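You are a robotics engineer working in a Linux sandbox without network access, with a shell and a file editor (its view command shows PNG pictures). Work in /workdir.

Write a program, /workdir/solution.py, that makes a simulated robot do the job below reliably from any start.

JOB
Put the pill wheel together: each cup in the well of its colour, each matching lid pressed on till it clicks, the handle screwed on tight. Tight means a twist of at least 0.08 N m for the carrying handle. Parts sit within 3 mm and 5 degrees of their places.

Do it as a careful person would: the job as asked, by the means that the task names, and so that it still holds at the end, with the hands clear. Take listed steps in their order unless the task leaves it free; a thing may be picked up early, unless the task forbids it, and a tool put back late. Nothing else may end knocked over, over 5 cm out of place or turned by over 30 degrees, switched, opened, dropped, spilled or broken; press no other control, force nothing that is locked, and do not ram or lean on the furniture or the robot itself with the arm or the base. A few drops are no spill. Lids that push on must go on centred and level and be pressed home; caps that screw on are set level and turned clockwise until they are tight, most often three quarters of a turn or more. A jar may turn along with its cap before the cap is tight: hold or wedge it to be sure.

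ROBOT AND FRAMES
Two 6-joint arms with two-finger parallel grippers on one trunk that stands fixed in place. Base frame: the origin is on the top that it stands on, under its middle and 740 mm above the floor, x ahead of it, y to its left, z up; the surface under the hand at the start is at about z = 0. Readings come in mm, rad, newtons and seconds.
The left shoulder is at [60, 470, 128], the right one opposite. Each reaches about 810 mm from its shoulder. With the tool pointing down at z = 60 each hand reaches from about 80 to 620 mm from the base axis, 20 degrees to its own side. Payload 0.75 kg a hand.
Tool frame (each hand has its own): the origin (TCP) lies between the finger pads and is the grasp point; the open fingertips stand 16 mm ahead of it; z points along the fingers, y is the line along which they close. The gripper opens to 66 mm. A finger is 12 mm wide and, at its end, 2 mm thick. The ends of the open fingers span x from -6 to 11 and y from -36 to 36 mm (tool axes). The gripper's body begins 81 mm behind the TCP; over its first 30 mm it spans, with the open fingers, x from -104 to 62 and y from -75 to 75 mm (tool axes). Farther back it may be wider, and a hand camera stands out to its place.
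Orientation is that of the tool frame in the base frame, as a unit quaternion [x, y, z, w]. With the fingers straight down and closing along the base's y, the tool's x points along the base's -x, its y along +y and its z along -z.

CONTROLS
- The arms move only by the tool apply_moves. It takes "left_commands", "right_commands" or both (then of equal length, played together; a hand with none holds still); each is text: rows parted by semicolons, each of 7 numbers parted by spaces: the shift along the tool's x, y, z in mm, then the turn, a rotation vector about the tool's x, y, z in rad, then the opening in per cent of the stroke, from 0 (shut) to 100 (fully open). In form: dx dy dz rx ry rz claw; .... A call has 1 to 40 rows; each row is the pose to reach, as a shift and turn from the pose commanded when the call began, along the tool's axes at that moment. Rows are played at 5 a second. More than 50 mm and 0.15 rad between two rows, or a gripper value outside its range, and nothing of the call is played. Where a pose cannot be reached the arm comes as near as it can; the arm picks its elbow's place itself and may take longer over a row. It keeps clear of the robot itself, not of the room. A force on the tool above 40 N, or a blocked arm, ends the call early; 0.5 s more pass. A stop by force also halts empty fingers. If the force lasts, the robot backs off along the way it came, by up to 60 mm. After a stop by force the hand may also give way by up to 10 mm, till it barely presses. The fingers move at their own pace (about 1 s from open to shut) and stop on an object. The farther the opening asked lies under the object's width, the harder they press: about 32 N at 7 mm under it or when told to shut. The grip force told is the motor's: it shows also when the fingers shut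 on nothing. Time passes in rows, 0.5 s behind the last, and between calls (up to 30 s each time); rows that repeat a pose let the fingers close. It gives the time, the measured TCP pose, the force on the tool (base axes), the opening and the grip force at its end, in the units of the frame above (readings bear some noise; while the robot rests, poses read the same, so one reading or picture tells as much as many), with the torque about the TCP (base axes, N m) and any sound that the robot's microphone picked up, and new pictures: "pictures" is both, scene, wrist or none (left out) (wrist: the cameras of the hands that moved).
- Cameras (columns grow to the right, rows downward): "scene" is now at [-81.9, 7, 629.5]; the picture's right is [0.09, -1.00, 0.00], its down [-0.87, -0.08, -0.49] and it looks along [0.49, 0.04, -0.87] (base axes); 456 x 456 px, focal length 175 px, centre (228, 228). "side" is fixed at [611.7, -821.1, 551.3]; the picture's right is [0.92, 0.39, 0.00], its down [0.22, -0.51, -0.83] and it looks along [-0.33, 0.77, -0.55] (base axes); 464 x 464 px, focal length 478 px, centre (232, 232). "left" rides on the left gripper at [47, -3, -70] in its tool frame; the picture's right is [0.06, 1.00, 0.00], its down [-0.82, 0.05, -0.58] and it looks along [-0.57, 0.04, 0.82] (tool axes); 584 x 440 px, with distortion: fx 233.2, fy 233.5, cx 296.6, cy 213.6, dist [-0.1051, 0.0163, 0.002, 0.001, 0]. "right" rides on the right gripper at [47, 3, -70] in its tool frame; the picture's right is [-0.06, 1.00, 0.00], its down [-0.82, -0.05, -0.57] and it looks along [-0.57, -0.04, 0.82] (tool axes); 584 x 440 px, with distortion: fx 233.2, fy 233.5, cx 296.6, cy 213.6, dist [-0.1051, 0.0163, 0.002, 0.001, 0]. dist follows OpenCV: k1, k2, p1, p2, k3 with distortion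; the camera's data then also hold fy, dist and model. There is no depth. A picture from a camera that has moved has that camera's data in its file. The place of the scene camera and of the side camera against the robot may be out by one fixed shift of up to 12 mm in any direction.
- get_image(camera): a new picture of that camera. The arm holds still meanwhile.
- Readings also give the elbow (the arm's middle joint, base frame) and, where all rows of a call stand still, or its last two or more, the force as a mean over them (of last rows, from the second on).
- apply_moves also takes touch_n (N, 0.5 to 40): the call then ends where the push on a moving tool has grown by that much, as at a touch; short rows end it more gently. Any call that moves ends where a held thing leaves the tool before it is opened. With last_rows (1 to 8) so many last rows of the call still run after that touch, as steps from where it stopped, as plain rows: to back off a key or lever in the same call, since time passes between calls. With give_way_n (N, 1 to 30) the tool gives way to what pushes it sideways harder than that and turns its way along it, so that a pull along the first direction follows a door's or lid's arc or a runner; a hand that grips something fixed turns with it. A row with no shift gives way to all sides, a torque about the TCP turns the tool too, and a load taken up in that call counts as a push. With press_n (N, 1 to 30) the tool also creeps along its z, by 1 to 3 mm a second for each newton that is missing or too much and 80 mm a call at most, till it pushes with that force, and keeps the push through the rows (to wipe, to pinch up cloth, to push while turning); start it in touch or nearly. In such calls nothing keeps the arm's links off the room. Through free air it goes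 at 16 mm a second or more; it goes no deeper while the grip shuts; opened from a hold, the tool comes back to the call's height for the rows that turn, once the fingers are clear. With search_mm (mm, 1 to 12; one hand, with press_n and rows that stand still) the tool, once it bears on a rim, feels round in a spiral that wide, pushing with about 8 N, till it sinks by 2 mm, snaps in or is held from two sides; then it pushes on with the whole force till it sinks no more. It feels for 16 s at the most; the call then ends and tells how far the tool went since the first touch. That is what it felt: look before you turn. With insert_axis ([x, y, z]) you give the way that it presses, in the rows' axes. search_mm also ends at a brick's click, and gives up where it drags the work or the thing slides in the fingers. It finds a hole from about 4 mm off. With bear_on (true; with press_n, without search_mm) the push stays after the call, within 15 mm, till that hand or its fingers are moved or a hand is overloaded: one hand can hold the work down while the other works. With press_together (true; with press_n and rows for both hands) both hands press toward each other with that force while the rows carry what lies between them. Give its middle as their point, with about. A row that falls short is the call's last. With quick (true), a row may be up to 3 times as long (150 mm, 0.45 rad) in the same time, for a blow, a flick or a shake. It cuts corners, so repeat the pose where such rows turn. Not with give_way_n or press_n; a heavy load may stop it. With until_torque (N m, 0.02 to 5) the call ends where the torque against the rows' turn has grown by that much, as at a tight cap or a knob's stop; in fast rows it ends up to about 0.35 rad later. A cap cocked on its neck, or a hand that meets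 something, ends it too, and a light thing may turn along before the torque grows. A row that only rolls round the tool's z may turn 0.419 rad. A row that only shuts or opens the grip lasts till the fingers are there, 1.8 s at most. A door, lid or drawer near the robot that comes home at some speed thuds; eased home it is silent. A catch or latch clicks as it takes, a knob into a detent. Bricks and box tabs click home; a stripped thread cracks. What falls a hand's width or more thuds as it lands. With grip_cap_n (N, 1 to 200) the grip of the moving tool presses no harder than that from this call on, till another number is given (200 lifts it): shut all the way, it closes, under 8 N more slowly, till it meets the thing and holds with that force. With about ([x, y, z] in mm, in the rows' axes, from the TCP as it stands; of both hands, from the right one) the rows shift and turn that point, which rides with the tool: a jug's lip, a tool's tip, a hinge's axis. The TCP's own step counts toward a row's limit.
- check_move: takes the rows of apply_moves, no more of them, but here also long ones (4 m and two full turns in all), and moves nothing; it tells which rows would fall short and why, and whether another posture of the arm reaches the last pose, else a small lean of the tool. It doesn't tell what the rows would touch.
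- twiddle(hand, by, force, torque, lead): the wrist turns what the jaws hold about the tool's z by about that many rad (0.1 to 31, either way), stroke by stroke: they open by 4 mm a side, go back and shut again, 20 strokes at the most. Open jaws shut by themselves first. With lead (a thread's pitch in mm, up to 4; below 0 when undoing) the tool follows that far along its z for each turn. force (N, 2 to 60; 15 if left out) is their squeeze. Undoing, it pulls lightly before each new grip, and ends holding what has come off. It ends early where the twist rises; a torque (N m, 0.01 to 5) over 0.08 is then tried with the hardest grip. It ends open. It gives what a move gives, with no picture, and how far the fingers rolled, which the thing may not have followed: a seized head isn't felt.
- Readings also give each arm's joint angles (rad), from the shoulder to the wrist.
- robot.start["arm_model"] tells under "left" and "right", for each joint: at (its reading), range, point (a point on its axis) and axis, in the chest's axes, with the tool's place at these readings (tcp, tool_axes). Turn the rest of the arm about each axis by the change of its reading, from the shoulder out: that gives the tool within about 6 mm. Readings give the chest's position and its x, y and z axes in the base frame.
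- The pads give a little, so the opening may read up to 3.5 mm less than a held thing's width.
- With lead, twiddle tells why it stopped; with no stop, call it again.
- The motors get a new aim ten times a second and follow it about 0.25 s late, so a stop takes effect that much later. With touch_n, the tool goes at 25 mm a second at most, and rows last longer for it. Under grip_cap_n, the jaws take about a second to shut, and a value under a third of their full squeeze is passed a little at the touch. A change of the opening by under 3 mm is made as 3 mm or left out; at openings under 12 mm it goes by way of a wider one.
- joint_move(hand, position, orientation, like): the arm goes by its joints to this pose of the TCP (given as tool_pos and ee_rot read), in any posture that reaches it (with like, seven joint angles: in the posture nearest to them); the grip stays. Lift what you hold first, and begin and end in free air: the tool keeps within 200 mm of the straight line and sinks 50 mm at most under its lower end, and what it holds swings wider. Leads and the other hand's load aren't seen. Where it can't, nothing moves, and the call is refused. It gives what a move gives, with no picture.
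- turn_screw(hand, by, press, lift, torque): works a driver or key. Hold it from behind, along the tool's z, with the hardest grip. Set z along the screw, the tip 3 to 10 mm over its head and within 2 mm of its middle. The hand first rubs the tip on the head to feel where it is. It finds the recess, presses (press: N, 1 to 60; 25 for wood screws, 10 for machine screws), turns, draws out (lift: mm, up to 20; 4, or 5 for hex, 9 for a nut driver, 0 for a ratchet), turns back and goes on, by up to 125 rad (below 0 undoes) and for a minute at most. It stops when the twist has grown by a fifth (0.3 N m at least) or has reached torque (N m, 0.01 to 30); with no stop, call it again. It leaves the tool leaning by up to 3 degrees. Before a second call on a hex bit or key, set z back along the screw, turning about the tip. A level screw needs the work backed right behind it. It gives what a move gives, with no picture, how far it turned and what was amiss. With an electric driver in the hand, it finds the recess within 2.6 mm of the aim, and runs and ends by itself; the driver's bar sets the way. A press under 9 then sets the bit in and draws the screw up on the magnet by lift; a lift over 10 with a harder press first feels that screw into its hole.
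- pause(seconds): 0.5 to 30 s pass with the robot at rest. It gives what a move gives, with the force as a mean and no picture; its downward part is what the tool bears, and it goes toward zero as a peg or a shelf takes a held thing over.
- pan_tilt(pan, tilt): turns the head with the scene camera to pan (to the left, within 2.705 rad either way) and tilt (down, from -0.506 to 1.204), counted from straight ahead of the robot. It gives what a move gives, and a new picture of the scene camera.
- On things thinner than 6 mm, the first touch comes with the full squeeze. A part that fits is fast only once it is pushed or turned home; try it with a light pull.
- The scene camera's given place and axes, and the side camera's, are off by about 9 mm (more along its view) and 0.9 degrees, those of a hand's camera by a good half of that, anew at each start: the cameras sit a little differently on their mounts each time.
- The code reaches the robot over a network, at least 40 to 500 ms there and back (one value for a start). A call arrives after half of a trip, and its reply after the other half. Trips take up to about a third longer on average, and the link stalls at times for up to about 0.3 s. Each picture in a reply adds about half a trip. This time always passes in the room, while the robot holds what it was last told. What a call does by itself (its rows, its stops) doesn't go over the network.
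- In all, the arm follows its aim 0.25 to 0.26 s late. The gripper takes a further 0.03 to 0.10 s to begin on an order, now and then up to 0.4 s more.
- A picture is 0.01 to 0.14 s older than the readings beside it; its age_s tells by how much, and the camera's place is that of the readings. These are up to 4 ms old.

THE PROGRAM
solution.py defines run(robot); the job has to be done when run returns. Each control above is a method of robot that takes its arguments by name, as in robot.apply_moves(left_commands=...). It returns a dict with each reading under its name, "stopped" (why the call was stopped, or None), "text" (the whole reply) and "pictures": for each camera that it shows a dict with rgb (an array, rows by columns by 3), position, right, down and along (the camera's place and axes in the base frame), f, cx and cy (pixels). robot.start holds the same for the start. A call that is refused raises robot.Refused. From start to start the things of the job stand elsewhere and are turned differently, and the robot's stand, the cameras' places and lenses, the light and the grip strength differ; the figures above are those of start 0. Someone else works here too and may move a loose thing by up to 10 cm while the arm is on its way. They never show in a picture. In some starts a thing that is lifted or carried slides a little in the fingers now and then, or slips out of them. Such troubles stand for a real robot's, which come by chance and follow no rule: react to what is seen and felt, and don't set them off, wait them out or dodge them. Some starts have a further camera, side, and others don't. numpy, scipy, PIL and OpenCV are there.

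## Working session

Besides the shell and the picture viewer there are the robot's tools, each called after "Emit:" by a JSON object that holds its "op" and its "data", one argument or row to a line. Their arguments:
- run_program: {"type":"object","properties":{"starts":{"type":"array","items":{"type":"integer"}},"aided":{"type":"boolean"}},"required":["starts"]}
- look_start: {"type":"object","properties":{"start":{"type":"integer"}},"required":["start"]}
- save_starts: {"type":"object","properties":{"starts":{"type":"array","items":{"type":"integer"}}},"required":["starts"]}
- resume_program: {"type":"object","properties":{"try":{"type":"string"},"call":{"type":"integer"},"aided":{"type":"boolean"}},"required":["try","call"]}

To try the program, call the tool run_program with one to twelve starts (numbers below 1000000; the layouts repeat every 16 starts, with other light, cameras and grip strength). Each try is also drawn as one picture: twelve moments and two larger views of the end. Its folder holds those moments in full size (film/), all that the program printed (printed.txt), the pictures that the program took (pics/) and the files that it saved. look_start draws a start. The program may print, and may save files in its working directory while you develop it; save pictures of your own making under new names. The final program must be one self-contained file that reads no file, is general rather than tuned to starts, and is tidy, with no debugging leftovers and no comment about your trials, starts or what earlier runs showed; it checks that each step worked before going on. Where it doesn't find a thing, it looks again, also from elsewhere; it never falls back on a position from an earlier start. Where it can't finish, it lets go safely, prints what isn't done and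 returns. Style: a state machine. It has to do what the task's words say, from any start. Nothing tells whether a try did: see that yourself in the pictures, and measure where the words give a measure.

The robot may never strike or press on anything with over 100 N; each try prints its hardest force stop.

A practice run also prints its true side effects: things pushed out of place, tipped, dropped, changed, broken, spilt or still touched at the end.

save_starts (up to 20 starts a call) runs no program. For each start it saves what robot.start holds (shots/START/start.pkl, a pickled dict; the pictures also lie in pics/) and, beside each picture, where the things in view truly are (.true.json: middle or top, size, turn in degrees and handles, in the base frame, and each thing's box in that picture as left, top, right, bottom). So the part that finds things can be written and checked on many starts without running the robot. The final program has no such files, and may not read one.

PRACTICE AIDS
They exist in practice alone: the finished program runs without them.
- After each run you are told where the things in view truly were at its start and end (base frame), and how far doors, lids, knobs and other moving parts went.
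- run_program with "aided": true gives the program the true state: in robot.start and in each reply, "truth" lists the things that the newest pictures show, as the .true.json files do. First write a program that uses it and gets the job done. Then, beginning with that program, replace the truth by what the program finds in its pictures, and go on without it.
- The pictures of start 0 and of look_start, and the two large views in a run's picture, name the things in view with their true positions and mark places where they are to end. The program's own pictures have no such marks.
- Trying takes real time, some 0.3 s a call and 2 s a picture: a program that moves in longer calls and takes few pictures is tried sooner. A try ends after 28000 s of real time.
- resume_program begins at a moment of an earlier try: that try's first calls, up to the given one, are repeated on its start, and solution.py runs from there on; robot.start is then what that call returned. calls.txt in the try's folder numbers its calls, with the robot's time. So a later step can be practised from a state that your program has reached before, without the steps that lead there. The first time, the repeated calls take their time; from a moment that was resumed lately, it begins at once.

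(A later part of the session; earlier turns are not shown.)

```bash
cd /workdir && cat src/c_arm.py src/d_table.py
```

```text
# ---------------------------------------------------------------- arms

def forward(joints):
    """The tool's pose from the shoulder."""
    waist, shoulder, elbow, twist, pitch, roll = joints
    return (about_z(waist) @ about_y(shoulder + ELBOW_CRANK) @ pose(UP * UPPER_ARM)
            @ about_y(elbow - ELBOW_CRANK) @ pose(UP * FOREARM)
            @ about_z(twist) @ about_y(pitch) @ pose(UP * HAND) @ about_z(roll))


def joints_for(tool):
    """The joint angles for a tool pose given from the shoulder; the elbow stays up."""
    wrist = tool[:3, 3] - HAND * tool[:3, 2]
    cosine = (wrist @ wrist - UPPER_ARM ** 2 - FOREARM ** 2) / (2 * UPPER_ARM * FOREARM)
    bend = np.arccos(np.clip(cosine, -1, 1))
    lean = np.arctan2(norm(wrist[:2]), wrist[2]) - np.arctan2(FOREARM * np.sin(bend),
                                                              UPPER_ARM + FOREARM * np.cos(bend))
    rest = (about_z(bearing(wrist)) @ about_y(lean + bend))[:3, :3].T @ tool[:3, :3]
    return np.array([bearing(wrist), lean - ELBOW_CRANK, bend + ELBOW_CRANK, bearing(rest[:, 2]),
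                     np.arccos(np.clip(rest[2, 2], -1, 1)), np.arctan2(rest[2, 1], -rest[2, 0])])


class Interrupted(Exception):
    """A move ended early: by force, because a held thing was lost, or for lack of reach."""


class Arm:
    """One arm, moved by joint angles so that the play of each joint can be allowed for."""

    def __init__(self, robot, name):
        self.robot, self.name = robot, name
        start = robot.start
        self.shoulder = pose(np.add(start["arm_model"][name]["point"][1], start["chest position"]))
        side = -1 if name == "left" else 1
        self.mirror = np.array([side, 1, 1, side, 1, side])
        self.errors = np.zeros(12)
        self.learned_lag = np.zeros((2, 6))
        self.wanted_opening, self.clicked = STROKE, False
        self.read(start)
        self.aim, self.aim_known = self.joints.copy(), False
        self.mount = inverse(self.stated(self.joints)) @ Picture.stated_frame(start["pictures"][name])

    def stated(self, joints):
        return self.shoulder @ forward(joints)

    def tool(self, errors=None):
        """Where the fingers truly are."""
        return self.stated(self.joints + (self.errors if errors is None else errors)[:6])

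    def camera(self, errors=None):
        errors = self.errors if errors is None else errors
        return self.tool(errors) @ nudge(errors[6:]) @ self.mount

    def solve(self, tool):
        """The joint readings at which the fingers truly have this pose."""
        return joints_for(inverse(self.shoulder) @ tool) - self.errors[:6]

    def read(self, reply):
        """Takes in a reply; the finely read tool pose sharpens the coarsely read joints."""
        value = lambda key: np.array(reply[f"{self.name}_{key}"], float)
        joints = value("joint angles")[REAL_JOINTS] * self.mirror
        tool = inverse(pose(value("tool_pos"), Rotation.from_quat(value("ee_rot")).as_matrix()))
        misfit = lambda d: np.r_[step_of(tool @ self.stated(joints + d)) / ([0.1] * 3 + [1e-3] * 3), d / 6e-4]
        self.joints = joints - np.linalg.lstsq(derivative(misfit, 6), misfit(np.zeros(6)), rcond=None)[0]
        self.opening = float(value("gripper_width"))
        self.force, self.torque, self.reply = value("contact_force"), value("torque"), reply
        self.clicked |= "snap" in str(reply.get("heard"))

    def lag(self, joints, rising):
        """How far each joint comes to rest from its command, by the way that it moved."""
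        load = (norm(forward(joints)[:2, 3]) - 300) / 240
        usual = np.array([[2, 30 + 20 * load, 10 + 3 * load, 2, 5, 3],
                          [-2, -1 + 7 * load, -2 + 2 * load, -2, -3, -3]]) / 1000 + self.learned_lag
        return np.where(rising, usual[1], usual[0])

    def jump(self, joints):
        """Goes to these joint angles by an absolute command, which also makes the command known."""
        tool = self.stated(joints)
        reply = self.robot.joint_move(hand=self.name, position=tool[:3, 3].tolist(),
                                      orientation=Rotation.from_matrix(tool[:3, :3]).as_quat().tolist(),
                                      like=np.insert(joints * self.mirror, 2, 0.0).tolist())
        self.read(reply)
        self.aim, self.aim_known = joints.copy(), not reply["stopped"]

    def play(self, commands, look=False, **options):
        """Sends joint commands as rows. Returns why the robot stopped, if it did."""
        for first in range(0, len(commands), 40):
            rows = commands[first:first + 40]
            origin, claw = inverse(self.stated(self.aim)), 100 * self.wanted_opening / STROKE
            text = ";".join(" ".join(f"{value:.5f}" for value in [*step_of(origin @ self.stated(row)), claw])
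                            for row in rows)
            pictures = "wrist" if look and first + 40 >= len(commands) else "none"
            reply = self.robot.apply_moves(**{f"{self.name}_commands": text}, pictures=pictures, **options)
            self.read(reply)
            self.aim = rows[-1]
            stopped = reply["stopped"] or ("out of reach" if "out of reach" in reply["text"] else None)
            if stopped:
                self.aim, self.aim_known = self.joints.copy(), False
                return stopped
        return None

    def drive(self, commands, look=False):
        """Sends joint commands that have to be played to their end."""
        stopped = self.play(commands, look)
        if stopped:
            raise Interrupted(stopped)

    def rows(self, start, end, pace, eased=True):
        """Joint commands from start to end, none more than pace (mm) from the one before."""
        count = 1
        while True:
            shares = np.linspace(0, 1, count + 1)
            shares = 1 - (1 - shares) ** 1.5 if eased else shares
            path = start + shares[:, None] * (end - start)
            frames = [self.stated(joints) for joints in path]
            steps = np.array([step_of(inverse(a) @ b) for a, b in zip(frames, frames[1:])])
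            excess = max(norm(steps[:, :3]).max() / pace, norm(steps[:, 3:]).max() / 0.14)
            if excess <= 1:
                return list(path[1:])
            count = max(count + 1, int(count * excess))

    def go(self, *goals, pace=40.0, look=False, free=True):
        """Moves through goals given as joint readings. In free air it learns the joints' lag."""
        commands, at, aim = [], self.joints, self.aim
        for goal in goals:
            rising, slight = goal > at, np.abs(goal - at) < SLIGHT_TURN
            taut = np.where(slight, aim, at - self.lag(at, rising))
            end = np.where(slight, aim + goal - at, goal - self.lag(goal, rising))
            commands += self.rows(aim, taut, 45.0, eased=False) + self.rows(taut, end, pace)
            before, at, aim = at, goal, end
        self.drive(commands + [aim], look)
        if free:
            moved = np.where(rising, 1, -1) * (self.joints - before) > 2 * SLIGHT_TURN
            surprise = (self.joints - self.aim - self.lag(self.joints, rising)).clip(-0.01, 0.01)
            self.learned_lag[rising.astype(int), np.arange(6)] += 0.25 * surprise * moved

    def reach(self, tool, **options):
        self.go(self.solve(tool), **options)

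    def creep(self, shift):
        """Moves the command on by a small shift, whether or not the tool has kept up."""
        change = self.solve(pose(shift) @ self.tool()) - self.joints
        self.drive(self.rows(self.aim, self.aim + change, 1.5, eased=False))

    def rock(self):
        """Circles the fingers a little, from the wrist alone so that the push stays as it is."""
        swings = [[0, 0, 0, 0.03 * np.cos(a), 0.015 * np.sin(a), 0] for a in np.arange(12) * np.pi / 4]
        self.drive([*(self.aim + swings), self.aim])

    def follow(self, tools, newtons, **options):
        """Passes through close-set poses while pressing down. Returns why it stopped, if it did."""
        commands, at, lead = [], self.joints, self.aim - self.joints
        for joints in map(self.solve, tools):
            lead = np.clip(lead + 5 * (joints - at), -self.lag(joints, False), -self.lag(joints, True))
            commands += self.rows(commands[-1] if commands else self.aim,
                                  joints + lead + self.push(newtons, joints), 30.0, eased=False)
            at = joints
        return self.play(commands, **options)

    def set_fingers(self, opening, squeeze=200, look=False):
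        self.wanted_opening = float(np.clip(opening, 0, STROKE))
        self.play([self.aim] * 4, look, grip_cap_n=squeeze)

    @staticmethod
    def push(newtons, joints):
        """The change of the joint commands that presses straight down with this force."""
        sinking = derivative(lambda d: -forward(joints + d)[2, 3], 6) / 1000
        return newtons * sinking / STIFFNESS

    def picture(self):
        """The hand camera's picture of the present moment."""
        pictures = self.reply.get("pictures") or {}
        if self.name not in pictures:
            pictures = self.robot.get_image(camera=self.name)["pictures"]
        picture = Picture(pictures[self.name], self.camera())
        picture.hide_fingers(self.tool(), self.opening)
        return picture


def hand_attitude(heading, lean):
    """Fingers down, the camera behind as seen along heading, the fingertips leaning ahead."""
    return about_z(heading) @ about_y(np.pi - lean)


class Tracker:
    """A Kalman filter over the errors of both arms and the place of the wheel."""

    WHEEL = np.s_[24:27]
    LOCAL = spread(0.4, 0.4, 0.004, 0.004)

    def __init__(self, arms):
        self.state = np.zeros(27)
        joints, mount = [0.03, 0.012, 0.012, 0.04, 0.035, 0.02], [7, 7, 7, 0.012, 0.012, 0.012]
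        self.covariance = np.diag(np.square((joints + mount) * 2 + [1, 1, 0.01]))
        self.slots = {arm: np.s_[12 * index:12 * index + 12] for index, arm in enumerate(arms)}
        for arm, slot in self.slots.items():
            arm.errors = self.state[slot]

    def wheel(self, state=None):
        x, y, yaw = (self.state if state is None else state)[self.WHEEL]
        return pose([x, y, 0]) @ about_z(yaw)

    def place_wheel(self, frame):
        self.state[self.WHEEL] = *frame[:2, 3], bearing(frame[:, 0])
        self.loosen_wheel(30, 0.2)

    def loosen_wheel(self, shift, turn):
        self.covariance[self.WHEEL, self.WHEEL] += np.diag(np.square([shift, shift, turn]))

    def update(self, slope, prior, step, covariance):
        """Takes over what a fit made of a prediction with this slope and prior."""
        gain = self.covariance @ slope.T @ np.linalg.inv(prior)
        self.state += gain @ step
        self.covariance += gain @ (covariance - prior) @ gain.T

    def see_fingers(self, arm):
        """Finds how the camera sits on the hand."""
        picture = arm.picture()
        picture.hidden[:] = 0
        fit = fit_fingers(picture, arm.tool(), arm.opening)
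        if fit.support > 0.6:
            mount = np.arange(27)[self.slots[arm]][6:]
            self.state[mount] = step_of(inverse(fit.frame) @ nudge(self.state[mount]))
            self.covariance[np.ix_(mount, mount)] = 4 * fit.covariance + spread(0.3, 0.3, 0.002, 0.002)
        return fit.support > 0.6

    def prediction(self, arm):
        """How the wheel would seem displaced by each error, and the covariance of that."""
        back = inverse(self.wheel()) @ arm.camera()

        def displacement(change):
            state = self.state + change
            return step_of(back @ inverse(arm.camera(state[self.slots[arm]])) @ self.wheel(state))

        slope = derivative(displacement, 27)
        return slope, slope @ self.covariance @ slope.T + self.LOCAL

    def see_wheel(self, arm, picture, bodies, reaches=(12, 6, 3, 2)):
        """Fits the wheel near its expected place. Returns the fit, or None where it isn't there."""
        for loose in (False, True):
            picture.frame = arm.camera()
            slope, prior = self.prediction(arm)
            fit = fit_outline(picture, self.wheel(), prior, bodies, reaches, PLATE_RIM)
            if fit.support < 0.5 or fit.count < 60:
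                return None
            step = step_of(inverse(self.wheel()) @ fit.frame)
            if loose or step @ np.linalg.solve(prior, step) < 25:
                break
            self.loosen_wheel(10, 0.1)
        unmodelled = 0.03 * norm(step[:3]) + 3 * norm(step[3:])
        self.update(slope, prior, step, fit.covariance + unmodelled ** 2 * spread(1, 1, 0.005, 0.005))
        seen = inverse(picture.frame) @ fit.frame
        picture.frame = arm.camera()
        return fit._replace(frame=picture.frame @ seen)

    def recentre(self, arm, frame, afresh):
        """Starts the next fit from a rough sighting of the wheel."""
        level = [0, 1, 5]
        step = step_of(inverse(self.wheel()) @ frame)[level]
        slope, prior = self.prediction(arm)
        if afresh or step @ np.linalg.solve((prior + spread(6, 0, 0, 0.05))[np.ix_(level, level)], step) > 12:
            self.place_wheel(frame)
        else:
            prior = prior[np.ix_(level, level)]
            self.update(slope[level], prior, step, prior)

# ---------------------------------------------------------------- the table

Reading = namedtuple("Reading", "score part frame")


def middle_of(part, frame):
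    return carry(frame, UP * HEIGHT[part.kind] / 2)


def apart(readings):
    """Whether the readings of a cup and a lid can both be true."""
    middles = [middle_of(reading.part, reading.frame) for reading in readings]
    return len(middles) < 2 or norm((middles[0] - middles[1])[:2]) > 28


class Table:
    """What is known of the things on the table."""

    def __init__(self, tracker):
        self.tracker = tracker
        self.loose = {}  # the poses of the parts that are still to be fitted
        self.strays = {}  # of those that have fallen onto the wheel, the poses in its frame
        self.laid_down = set()  # those that lie on a spot chosen for them
        self.fitted, self.unpressed = set(), set()
        self.sheets = []  # the outlines of the instruction sheets
        self.mirages = []  # where a part seemed to be, but was not

    def seat(self, part, wheel=None):
        return (self.tracker.wheel() if wheel is None else wheel) @ pose(seat_of(part))

    def undone(self):
        return [part for part in PARTS if part not in self.fitted - self.unpressed]

    def forget(self, part):
        """Drops what is known of a loose part's place."""
        self.loose.pop(part, None)
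        self.strays.pop(part, None)
        self.laid_down.discard(part)

    def turn_over(self, part):
        """Notes that a part has its ends the other way round."""
        for poses in (self.loose, self.strays):
            if part in poses:
                poses[part] = end_over_end(part.kind, poses[part])

    def miss(self, part):
        """Notes that a part is not where it seemed to be."""
        self.mirages.append((part, middle_of(part, self.loose[part])))
        self.forget(part)

    def obstacles(self, but=None):
        """Upright cylinders as rows of x, y, radius and height, without one part and its well."""
        wheel = self.tracker.wheel()
        rows = list(ROBOT_BODY) + [(*wheel[:2, 3], PLATE_RADIUS, PLATE_TOP)]
        if but in self.strays:
            rows += [(x, y, RING_OUTER, RING_TOP) for x, y, _ in carry(wheel, WELLS)]
        for part in PARTS:
            kind = part.kind
            if part in self.fitted and (but in self.strays or part.colour != getattr(but, "colour", None)):
                foot = self.seat(part)[:3, 3]
                rows.append((*foot[:2], RADIUS[kind], foot[2] + HEIGHT[kind]))
            elif part in self.loose and part != but:
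                frame = self.loose[part]
                top = carry(frame, lathe(PROFILES[kind]))[:, 2].max()
                rows += [(*carry(frame, UP * HEIGHT[kind] * share)[:2], RADIUS[kind], top) for share in (0.15, 0.5, 0.85)]
        for outline in self.sheets:
            front = outline[:, 0].min()
            rows += [(front + back, y, 30, height) for back, height in ((25, 70), (70, 150), (115, 260))
                     for y in np.arange(outline[:, 1].min(), outline[:, 1].max() + 20, 40)]
        return np.array(rows)

    def shows(self, picture, wheel, part):
        """How much of what only this part would cover in the wheel has its colour; NaN if unseen."""
        others = np.max([body_mask(picture, wheel, body) for body in wheel_bodies(self.fitted - {part})], axis=0)
        own = body_mask(picture, self.seat(part, wheel), body_of(part))
        telling = morph(own & ~others & (picture.hidden == 0), cv2.MORPH_ERODE, 3) > 0
        return np.mean(picture.faint_classes[telling] == part.colour) if telling.sum() > 25 else np.nan

    def evidence(self, picture, wheel, part):
        """How much each pixel speaks for or against the part's lying there."""
        wells = [body_mask(picture, wheel, body) for body in wheel_bodies(self.fitted)]
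        if part == HANDLE:  # it stands out only in front of the wells
            own, known = morph(picture.classes == WHITE, cv2.MORPH_OPEN, 9), 1 - np.max(wells, axis=0)
        else:
            own, known = morph(picture.faint_classes == part.colour, cv2.MORPH_CLOSE, 7), wells[part.colour]
        for other, frame in self.loose.items():
            if other.colour == part.colour:
                picture.cover(carry(frame, padded(other.kind, 12)), known)
        against = np.where(picture.classes == WHITE, -1.0, -0.25)
        evidence = np.where(own, 1.0 - morph(known, cv2.MORPH_DILATE, 3), against)
        return evidence * (picture.hidden == 0) * (picture.value > 0.4 * picture.level)

    def hide_wells(self, picture, wheel=None):
        """Hides the wells with what they hold, against which no outline can be trusted."""
        wheel = self.tracker.wheel() if wheel is None else wheel
        for colour, well in enumerate(WELLS):
            top = max([RING_TOP] + [seat_of(part)[2] + HEIGHT[part.kind] for part in self.fitted if part.colour == colour])
            picture.cover(carry(wheel, np.vstack([circle(RING_OUTER + 1.5, z, well) for z in (PLATE_TOP, top + 1)])))

    def hide_known(self, picture):
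        """Hides the wheel and the sheet, whose colours could be taken for loose parts."""
        wheel = self.tracker.wheel()
        slack = 0.015 * norm(picture.frame[:3, 3] - wheel[:3, 3])
        shapes = [lathe(((PLATE_RADIUS + slack, 0), (PLATE_RADIUS + slack, RING_TOP)))]
        shapes += [lathe([(RADIUS[part.kind] + slack, z) for z in (0, HEIGHT[part.kind] + slack)], seat_of(part))
                   for part in self.fitted]
        for shape in shapes:
            picture.cover(carry(wheel, shape))
        for outline in self.sheets:
            picture.cover(np.c_[outline, np.zeros(len(outline))])

    def note(self, picture, around=None):
        """Updates the places of the loose parts in a head picture, or in a hand picture round a spot.

        Returns the parts that it found.
        """
        self.hide_known(picture)
        seen = set()
        sought = [part for part in PARTS if part not in self.fitted and part not in self.strays]
        for colour in {part.colour for part in sought}:
            wanted = [part for part in sought if part.colour == colour]
            found = [(blob, faint) for faint in (False, True) for blob in blobs(picture, colour, faint)]
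            options = [[None, *filter(None, (self.reading(picture, *patch, part, around) for patch in found))]
                       for part in wanted]
            choices = ([reading for reading in choice if reading] for choice in product(*options))
            best = max(filter(apart, choices), key=lambda choice: sum(reading.score for reading in choice))
            for _, part, frame in best:
                same_way = part == HANDLE or frame[:, 2] @ self.loose.get(part, frame)[:, 2] > -0.5
                self.loose[part] = frame if same_way else end_over_end(part.kind, frame)
                seen.add(part)
        return seen

    def reading(self, picture, blob, faint, part, around):
        """How well a blob passes for a part, and the part's pose; None if it doesn't."""
        close, spot = around is not None, picture.on_level(centroid(blob), 15.0)
        moved = norm((spot - middle_of(part, self.loose[part]))[:2]) if part in self.loose else 0.0
        if not on_table(spot) or (close and (norm((spot - around)[:2]) > 170 or moved > 170)):
            return None
        overlap, frame = match_part(picture, blob, part, may_lie=close or part == HANDLE)
        least = (0.7 if part == HANDLE else 0.8) if close else 0.5
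        brighter = np.log(np.median(picture.value[blob > 0]) / picture.level).clip(-0.6, 0.6)
        score = overlap - 0.7 - 0.15 * faint + 0.5 * plain_around(picture, blob)
        score += 0.3 * brighter * (-1 if part.kind == "cup" else 1)
        if close:
            score += 0.15 * (moved < 35)
        else:
            score -= 0.3 * (spot[0] > 640 or abs(spot[1]) > 600)
            visits = sum(other == part and norm((spot - place)[:2]) < 35 for other, place in self.mirages)
            score *= max(1 - 0.5 * visits, 0)
        return Reading(score, part, frame) if score > 0 and overlap > least else None
```

```bash
cd /workdir && cat src/e_plan.py; cat dev/x_drop.py dev/x_handle.py dev/build.sh dev/ed.py dev/tr.sh
```

```text
# ---------------------------------------------------------------- planning

Way = namedtuple("Way", "cost grip rests")  # the attitudes to lay a part down in; None for the wheel
Move = namedtuple("Move", "cost arm grip opening spin spot")  # the spot is None for the wheel
Press = namedtuple("Press", "cost arm grip tool")
Stroke = namedtuple("Stroke", "cost arm tool angle")

GRASP_HEIGHT = {"cup": 27.0, "lid": 8.0, "handle": 68.0}
CARRY_HEIGHT = 70.0
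WIDE = 58.0
UPRIGHT_LEANS = np.array([0.0, 0.15, 0.3, 0.42, 0.54, 0.65, -0.15, -0.3])
RIGHTING_LEANS = np.array([0.87, 1.05, 1.25, -0.6, -0.7, -0.85, -1.0])
SIDEWAYS_LEANS = np.outer([1.57, 1.27, 1.87, 1.0, 2.15], [1, -1]).ravel()
UPRIGHT = [np.eye(4)]


def hand_points(opening):
    """Points on the fingers, the gripper's body, the camera and the wrist, in the tool frame."""
    sections = ((16, -2, 9, 3), (4, -7, 11, 8), (-10, -12, 14, 14), (-22, -16, 16, 20), (-46, -25, 29, 23))
    fingers = [(x, side * (opening / 2 + y), z) for z, low, high, thick in sections
               for x in (low, high) for y in (0, thick) for side in (-1, 1)]
    body = [(x, y, z) for x in np.linspace(-104, 62, 7) for y in np.linspace(-75, 75, 7) for z in (-81, -111)]
    camera = [(x, y, -62) for x in (35, 62) for y in (-15, 15)]
    return np.vstack([fingers, body, camera, circle(55, -150, count=8), circle(55, -210, count=8)])


def clearance(points, obstacles):
    gaps = np.hypot(points[:, :1] - obstacles[:, 0], points[:, 1:2] - obstacles[:, 1]) - obstacles[:, 2]
    return np.maximum(gaps, points[:, 2:] - obstacles[:, 3]).min()


def grip_of(kind, lean, height=None):
    """A part's pose in the tool frame, where the fingers lean by this much against its axis."""
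    on_roll_axis = kind == "handle" and lean == 0
    pad = PAD * [not on_roll_axis, 1, 1]
    return inverse(pose(UP * (height or GRASP_HEIGHT[kind])) @ hand_attitude(0, lean) @ pose(-pad))


def grip_by_ends(kind, side):
    """A part's pose in the tool frame, where it hangs between the pads by the top of its two ends."""
    tool = pose(UP * (2 * RADIUS[kind] - 7)) @ hand_attitude(side * np.pi / 2, 0) @ pose(-PAD)
    return inverse(tool) @ lying(kind, 0)


def by_ends(grip):
    return abs(grip[1, 2]) > 0.7


def gripped_at(grip):
    """How far up a part's axis the pads hold it."""
    return carry(inverse(grip), PAD)[2]


def widths(kind, grip):
    """How wide a part is between the pads, and next to them."""
    radii, heights = np.transpose(PROFILES[kind])
    across = 2 * np.interp(gripped_at(grip) + np.array([-7, 0, 7]), heights, radii)
    return np.full(3, HEIGHT[kind]) if by_ends(grip) else across


def on_side(kind, grip):
    """The attitudes in which a part that is held so may be laid on its side."""
    return [lying(kind, 0) @ about_z(spin) for spin in ((0, 0.4, -0.4) if by_ends(grip) else (0, np.pi))]


def hover(tool, height):
    """A pose this much higher than the tool's, and drawn back a little along the fingers."""
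    back = tool @ pose(-35 * UP)
    return raised(back, height - (back - tool)[2, 3])


def turned_about(axis, angle, tool):
    return pose(axis[:3, 3]) @ about_z(angle) @ pose(-axis[:3, 3]) @ tool


def strain(arm, tool, least_bend):
    """How awkward a pose is for an arm; infinite where it can't be held well."""
    waist, shoulder, elbow, twist, pitch, roll = arm.solve(tool)
    bend = elbow - ELBOW_CRANK
    if not (least_bend < bend < 2.7 and 0.3 < pitch < 2.1 and -1.7 < shoulder < 1.15
            and abs(twist) < 2.0 and max(abs(waist), abs(roll)) < 2.9):
        return np.inf
    return (max(1 - bend, 0) / 0.2) ** 2 + (max(0.7 - pitch, 0) / 0.2) ** 2 + (twist / 0.6) ** 2 + (roll / 2.5) ** 2


class Planner:
    """Chooses the arm, the grip and the hand's poses for the next move of one part."""

    def __init__(self, arms, table, part, failures):
        self.arms, self.table, self.part, self.failures = arms, table, part, failures
        self.obstacles = table.obstacles(but=part)
        self.least_gap = -3 if part in table.strays else 1  # among the cups the fingers may have to brush past
        self.hand = hand_points(0 if part in table.fitted else 2 * RADIUS[part.kind] + 12)

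    def cost(self, arm, tool, rise, hand=None):
        """Of working at a pose that is approached from this high above."""
        total = strain(arm, tool, 0.66)
        if total == np.inf or max(strain(arm, high, 0.47) for high in (raised(tool, rise), hover(tool, rise))) == np.inf:
            return np.inf
        hand = self.hand if hand is None else hand
        points = carry(tool, hand)
        gap = min(clearance(np.vstack([points, carry(hover(tool, rise), hand)]), self.obstacles),
                  points[hand[:, 2] < -50, 2].min())
        if gap < self.least_gap or points[:, 2].min() < 0.8:
            return np.inf
        from_base = norm((carry(tool, GRIPPER_MIDDLE) - arm.shoulder[:3, 3])[:2])
        total += (max(14 - gap, 0) / 3) ** 2 + (max(200 - from_base, 0) / 6) ** 2 + (tool[2, 1] / 0.1) ** 2
        return total + 10 * sum(other is arm and alike(failed, tool, 30, 0.3) for other, failed in self.failures)

    def costs(self, arm, tools, rise, hand=None, travel=0.0):
        return np.array([self.cost(arm, tool, rise, hand) + travel * min(norm(arm.solve(tool) - arm.joints), 3)
                         for tool in tools])

    def placing(self, arm, grip, spot, travel=0.0):
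        """The cost and the tool's pose for putting the held part on a spot or into the wheel."""
        if spot is None and self.part == HANDLE:
            stroke = self.stroke(arm, grip, CARRY_HEIGHT - PLATE_TOP)
            return stroke.cost, stroke.tool
        frame = self.table.seat(self.part) if spot is None else spot
        middle = pose(middle_of(self.part, frame))
        tools = [turned_about(middle, yaw, frame @ inverse(grip)) for yaw in FULL_TURN]
        costs = self.costs(arm, tools, CARRY_HEIGHT - frame[2, 3] * (spot is None), travel=travel)
        if frame[2, 2] < 0.7:  # a lying part is most easily stood up with its top toward the arm
            way = min((other.shoulder[:3, 3] - frame[:3, 3] for other in self.arms), key=norm)
            costs += (wrap(bearing(frame[:, 2]) + FULL_TURN - bearing(way)) / 0.5) ** 2
        return costs.min(), tools[costs.argmin()]

    def best_press(self):
        """The best way to set the shut fingertips on the middle of a lid in the wheel."""
        presses = []
        for arm, lean in product(self.arms, UPRIGHT_LEANS):
            grip = inverse(pose(UP * HEIGHT["lid"]) @ hand_attitude(0, lean) @ pose(-FINGERTIP))
            cost, tool = self.placing(arm, grip, None, travel=2.0)
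            presses.append(Press(cost + (lean / 0.35) ** 2, arm, grip, tool))
        return min(presses, key=lambda press: press.cost)

    def stroke(self, arm, grip, rise):
        """The longest clockwise turn that an arm can give the handle on its stud."""
        seat = self.table.seat(HANDLE)[:3, 3]
        step = 0.2
        headings = bearing(seat - arm.shoulder[:3, 3]) + np.arange(2.8, -2.9, -step)
        tools = [pose(seat) @ about_z(heading) @ inverse(grip) for heading in headings]
        costs = np.array([self.cost(arm, tool, rise) for tool in tools] + [np.inf])
        lengths = [np.argmax(costs[first:] > 15) for first in range(len(tools))]
        first = int(np.argmax(lengths))
        angle = step * (lengths[first] - 1)
        if angle < 0.7:
            return Stroke(np.inf, arm, None, 0.0)
        return Stroke(costs[first:first + lengths[first]].mean() + 20 / angle, arm, tools[first], angle)

    def best_stroke(self):
        strokes = [self.stroke(arm, grip_of("handle", lean), 35) for arm in self.arms for lean in UPRIGHT_LEANS[:6]]
        return min(strokes, key=lambda stroke: stroke.cost + 1.5 * (norm(stroke.arm.joints - PARKED) < 0.15))

    def spots(self, arm, near, count=8):
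        """Free places on the table that suit this arm and the one that is to finish the part."""
        seat = self.table.seat(self.part)[:3, 3]
        finisher = min(self.arms, key=lambda other: norm(other.shoulder[:3, 3] - seat) - 40 * (other is arm))
        grid = table_grid((290, 0), 450, 30.0).reshape(-1, 2)
        grid = grid[(grid[:, 0] > 70) & (grid[:, 0] < 540)]
        x, y, radius, height = self.obstacles.T
        free = (np.hypot(grid[:, :1] - x, grid[:, 1:] - y) - radius - 0.25 * (height.clip(60, 260) - 60)).min(1)
        costs = (np.maximum(80 - free, 0) / 15) ** 2 + norm(grid - near[:2]) / 150
        for user in (arm, finisher):
            distance = norm(grid - user.shoulder[:2, 3])
            costs += (np.maximum(distance - 440, 0) / 70) ** 2 + (np.maximum(330 - distance, 0) / 40) ** 2
        costs[free < HEIGHT[self.part.kind] / 2 + 32] = np.inf
        while count and costs.min() < np.inf:
            place = grid[costs.argmin()]
            yield costs.min(), np.r_[place, 0]
            costs[norm(grid - place) < 50] = np.inf
            count -= 1

    def best_spot(self, arm, grip, near, rests):
        """The cost and the part's pose for laying it down in one of these attitudes."""
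        options = [(cost + self.placing(arm, grip, pose(place) @ rest)[0], pose(place) @ rest)
                   for cost, place in self.spots(arm, near) for rest in rests]
        return min(options, key=lambda option: option[0], default=(np.inf, None))

    def ways(self, frame):
        """The ways to take a part that has this pose, and to put it down.

        One that is upside down is first laid on its side, and then stood up. A move that only
        takes a part elsewhere counts as a detour.
        """
        def leaning(leans, best_lean, rests, height=None):
            return [Way(((abs(wrap(lean)) - best_lean) / 0.35) ** 2, grip_of(kind, lean, height), rests)
                    for lean in leans]

        def dearer(ways, cost):
            return [way._replace(cost=way.cost + cost) for way in ways]

        kind = self.part.kind
        sideways, low = on_side(kind, grip_of(kind, 0)), HEIGHT[kind] - GRASP_HEIGHT[kind]
        upright, righting = leaning(UPRIGHT_LEANS, 0.0, UPRIGHT), leaning(RIGHTING_LEANS, 0.9, UPRIGHT)
        end_grips = [grip_by_ends(kind, side) for side in (-1, 1) if kind != "handle"]
        level = [Way(0, grip, on_side(kind, grip)) for grip in end_grips]
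        level += dearer(leaning(SIDEWAYS_LEANS, 1.6, sideways, HEIGHT[kind] / 2), 4)
        toppling = leaning(np.pi - RIGHTING_LEANS, np.pi - 0.8, sideways, low)
        inverted = leaning(np.pi - UPRIGHT_LEANS, np.pi, [end_over_end(kind, np.eye(4))], low)
        if self.part in self.table.strays:
            return upright + righting + dearer(level + toppling, 8) + dearer(inverted, 16)
        detour = 90 if self.part in self.table.laid_down else 24
        if frame[2, 2] > 0.7:
            return leaning(UPRIGHT_LEANS, 0.0, None) + dearer(upright, detour)
        return righting + dearer(level, detour) if frame[2, 2] > -0.7 else toppling + dearer(inverted, detour)

    def move(self, frame):
        """The best move for the part: into the wheel if it can be, else a step toward that."""
        kind = self.part.kind
        frame = raised(frame, max(-carry(frame, lathe(PROFILES[kind]))[:, 2].min(), 0))
        best, least = None, np.inf
        for narrow, (cost, grip, rests), arm in product((False, True), self.ways(frame), self.arms):
            cost += 6 * narrow
            if cost >= least:
                continue
            opening = widths(kind, grip).max() + 8 if narrow else WIDE
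            tools = [frame @ about_z(spin) @ inverse(grip) for spin in FULL_TURN]
            costs = cost + self.costs(arm, tools, CARRY_HEIGHT, hand_points(opening), travel=1.5)
            if costs.min() >= least:
                continue
            more, spot = ((self.placing(arm, grip, None)[0], None) if rests is None
                          else self.best_spot(arm, grip, frame[:3, 3], rests))
            if costs.min() + more < least:
                least = costs.min() + more
                best = Move(least, arm, grip, opening, FULL_TURN[costs.argmin()], spot)
        return best


def route(arm, goal, obstacles, points):
    """Joint waypoints to a goal, with a detour where the straight way comes too near something."""
    def gap(joints):
        body = carry(arm.stated(joints + arm.errors[:6]), points)
        return min(clearance(body, obstacles), body[:, 2].min())

    def narrowest(way):
        legs = zip([arm.joints] + way, way)
        return min(gap(joints) for start, end in legs for joints in np.linspace(start, end, 14))

    def drawn_in(joints, share):
        return joints + share * (PARKED - joints) * [0, 1, 1, 1, 1, 0]

    start, middle = arm.joints, (arm.joints + goal) / 2
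    ways = [[goal], [drawn_in(middle, 0.2), goal], [drawn_in(middle, 0.45), goal],
            [np.r_[start[:5], goal[5]], goal], [np.r_[goal[:5], start[5]], goal]]
    ways += [[drawn_in(start, share), drawn_in(goal, share), goal] for share in (0.25, 0.5, 1.0)]
    enough, gaps = min(gap(start) - 2, gap(goal) - 2, 14), []
    for way in ways:
        gaps.append(narrowest(way))
        if gaps[-1] >= enough:
            break
    return ways[int(np.argmax(gaps))]


# ---- development only: drop each cup and lid once over the wheel
_deliver = Job.deliver
_dropped = set()
_rng = []
def _drop(self):
    part, arm = self.part, self.arm
    if part in _dropped or part not in _DROP:
        return _deliver(self)
    if not _rng: _rng.append(np.random.default_rng(int(abs(self.robot.start["left_tool_pos"][0]) * 10) + _SEED))
    rng = _rng[0]
    _dropped.add(part)
    cost, goal = self.planner().placing(arm, self.grip, None, travel=1.0)
    high = hover(goal, CARRY_HEIGHT - seat_of(part)[2])
    seat = self.table.seat(part)[:3, 3]
    for _ in range(50):
        place = carry(self.tracker.wheel(), np.r_[rng.uniform(-100, 100, 2), 0]) if rng.random() < 0.75 else seat + np.r_[rng.normal(0, 6, 2), 0]
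        tool = pose((place - middle_of(part, high @ self.grip)) * [1, 1, 0] + [0, 0, rng.uniform(0, 20)]) @ high @ about_y(rng.normal(0, 0.15))
        if strain(arm, tool, 0.5) < np.inf and norm((place - self.tracker.wheel()[:3, 3])[:2]) < 108: break
    self.travel(arm, arm.solve(tool))
    arm.set_fingers(STROKE)
    self.held = False; self.troubles -= 1
    return self.recover
_drop.__name__ = "deliver"
Job.deliver = _drop
_DROP, _SEED = set(PARTS) - {HANDLE}, 0
_sw = Job.search_wheel
def _search(self):
    state = _sw(self); part = self.part
    if part in self.table.strays:
        frame = self.table.loose[part]; name = {"cup": "pill cup", "lid": "pill cup lid", "handle": "carrying handle"}[part.kind]
        ts = [t for t in self.arm.reply.get("truth") or [] if t["name"] == name]
        t = min(ts, key=lambda t: norm(np.array(t["centre"]) - middle_of(part, frame))) if ts else {"centre": [0, 0, 0], "tilt": -1}
        if ts: print(len(self.robot.log), name_of(part), "stray z %.0f tilt %.0f true %.0f err" % (middle_of(part, frame)[2], np.degrees(np.arccos(frame[2, 2])), t["tilt"]), np.round(middle_of(part, frame) - t["centre"]))
    else: print(len(self.robot.log), name_of(part), "no stray")
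    return state
_search.__name__ = "search_wheel"
Job.search_wheel = _search


# ---- development only: begin with the wheel full, drop the handle several times
_init = Job.__init__
def _begin(self, robot):
    robot.start["pictures"] = {n: robot._robot.get_image(camera=n)["pictures"][n] for n in ("left", "right")} if hasattr(robot, "__dict__") and "_robot" in vars(robot) else robot.start["pictures"]
    _init(self, robot); self.table.fitted = set(PARTS) - {HANDLE}; self.stage = "handle"
Job.__init__ = _begin
class _Again(set):
    left = 6
    def add(self, part):
        self.left -= 1
        if self.left == 0: set.add(self, part)
_dropped = _Again()
_DROP, _SEED, MOST_TRIES = {HANDLE}, 0, 45
#!/bin/bash
# usage: build.sh [driver...]   (dev build with logger)
cd /workdir; cat src/[a-z]_*.py "$@" dev/logger.py > solution.py; python3 -m py_compile solution.py && wc -l solution.py
def sub(path, old, new, count=1):
    path='/workdir/src/'+path
    s=open(path).read()
    assert s.count(old)>=1, (path, old)
    assert count!=1 or s.count(old)==1, (path, old, s.count(old))
    open(path,'w').write(s.replace(old,new))
def between(path, first, last, new):
    path='/workdir/src/'+path
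    s=open(path).read(); a=s.index(first); b=s.index(last,a)
    open(path,'w').write(s[:a]+new+s[b:])
#!/bin/bash
awk -v a=${2:-0} -v b=${3:-99999} '$1>=a && $1<=b {p=substr($4,1,3) substr($5,1,1); if (p!=q) printf "\n[%s] ", p; q=p; printf "%s %s.%s ", $1,substr($3,1,9),substr($6,1,1)} END{print ""}' runs/$1/trace.txt
```

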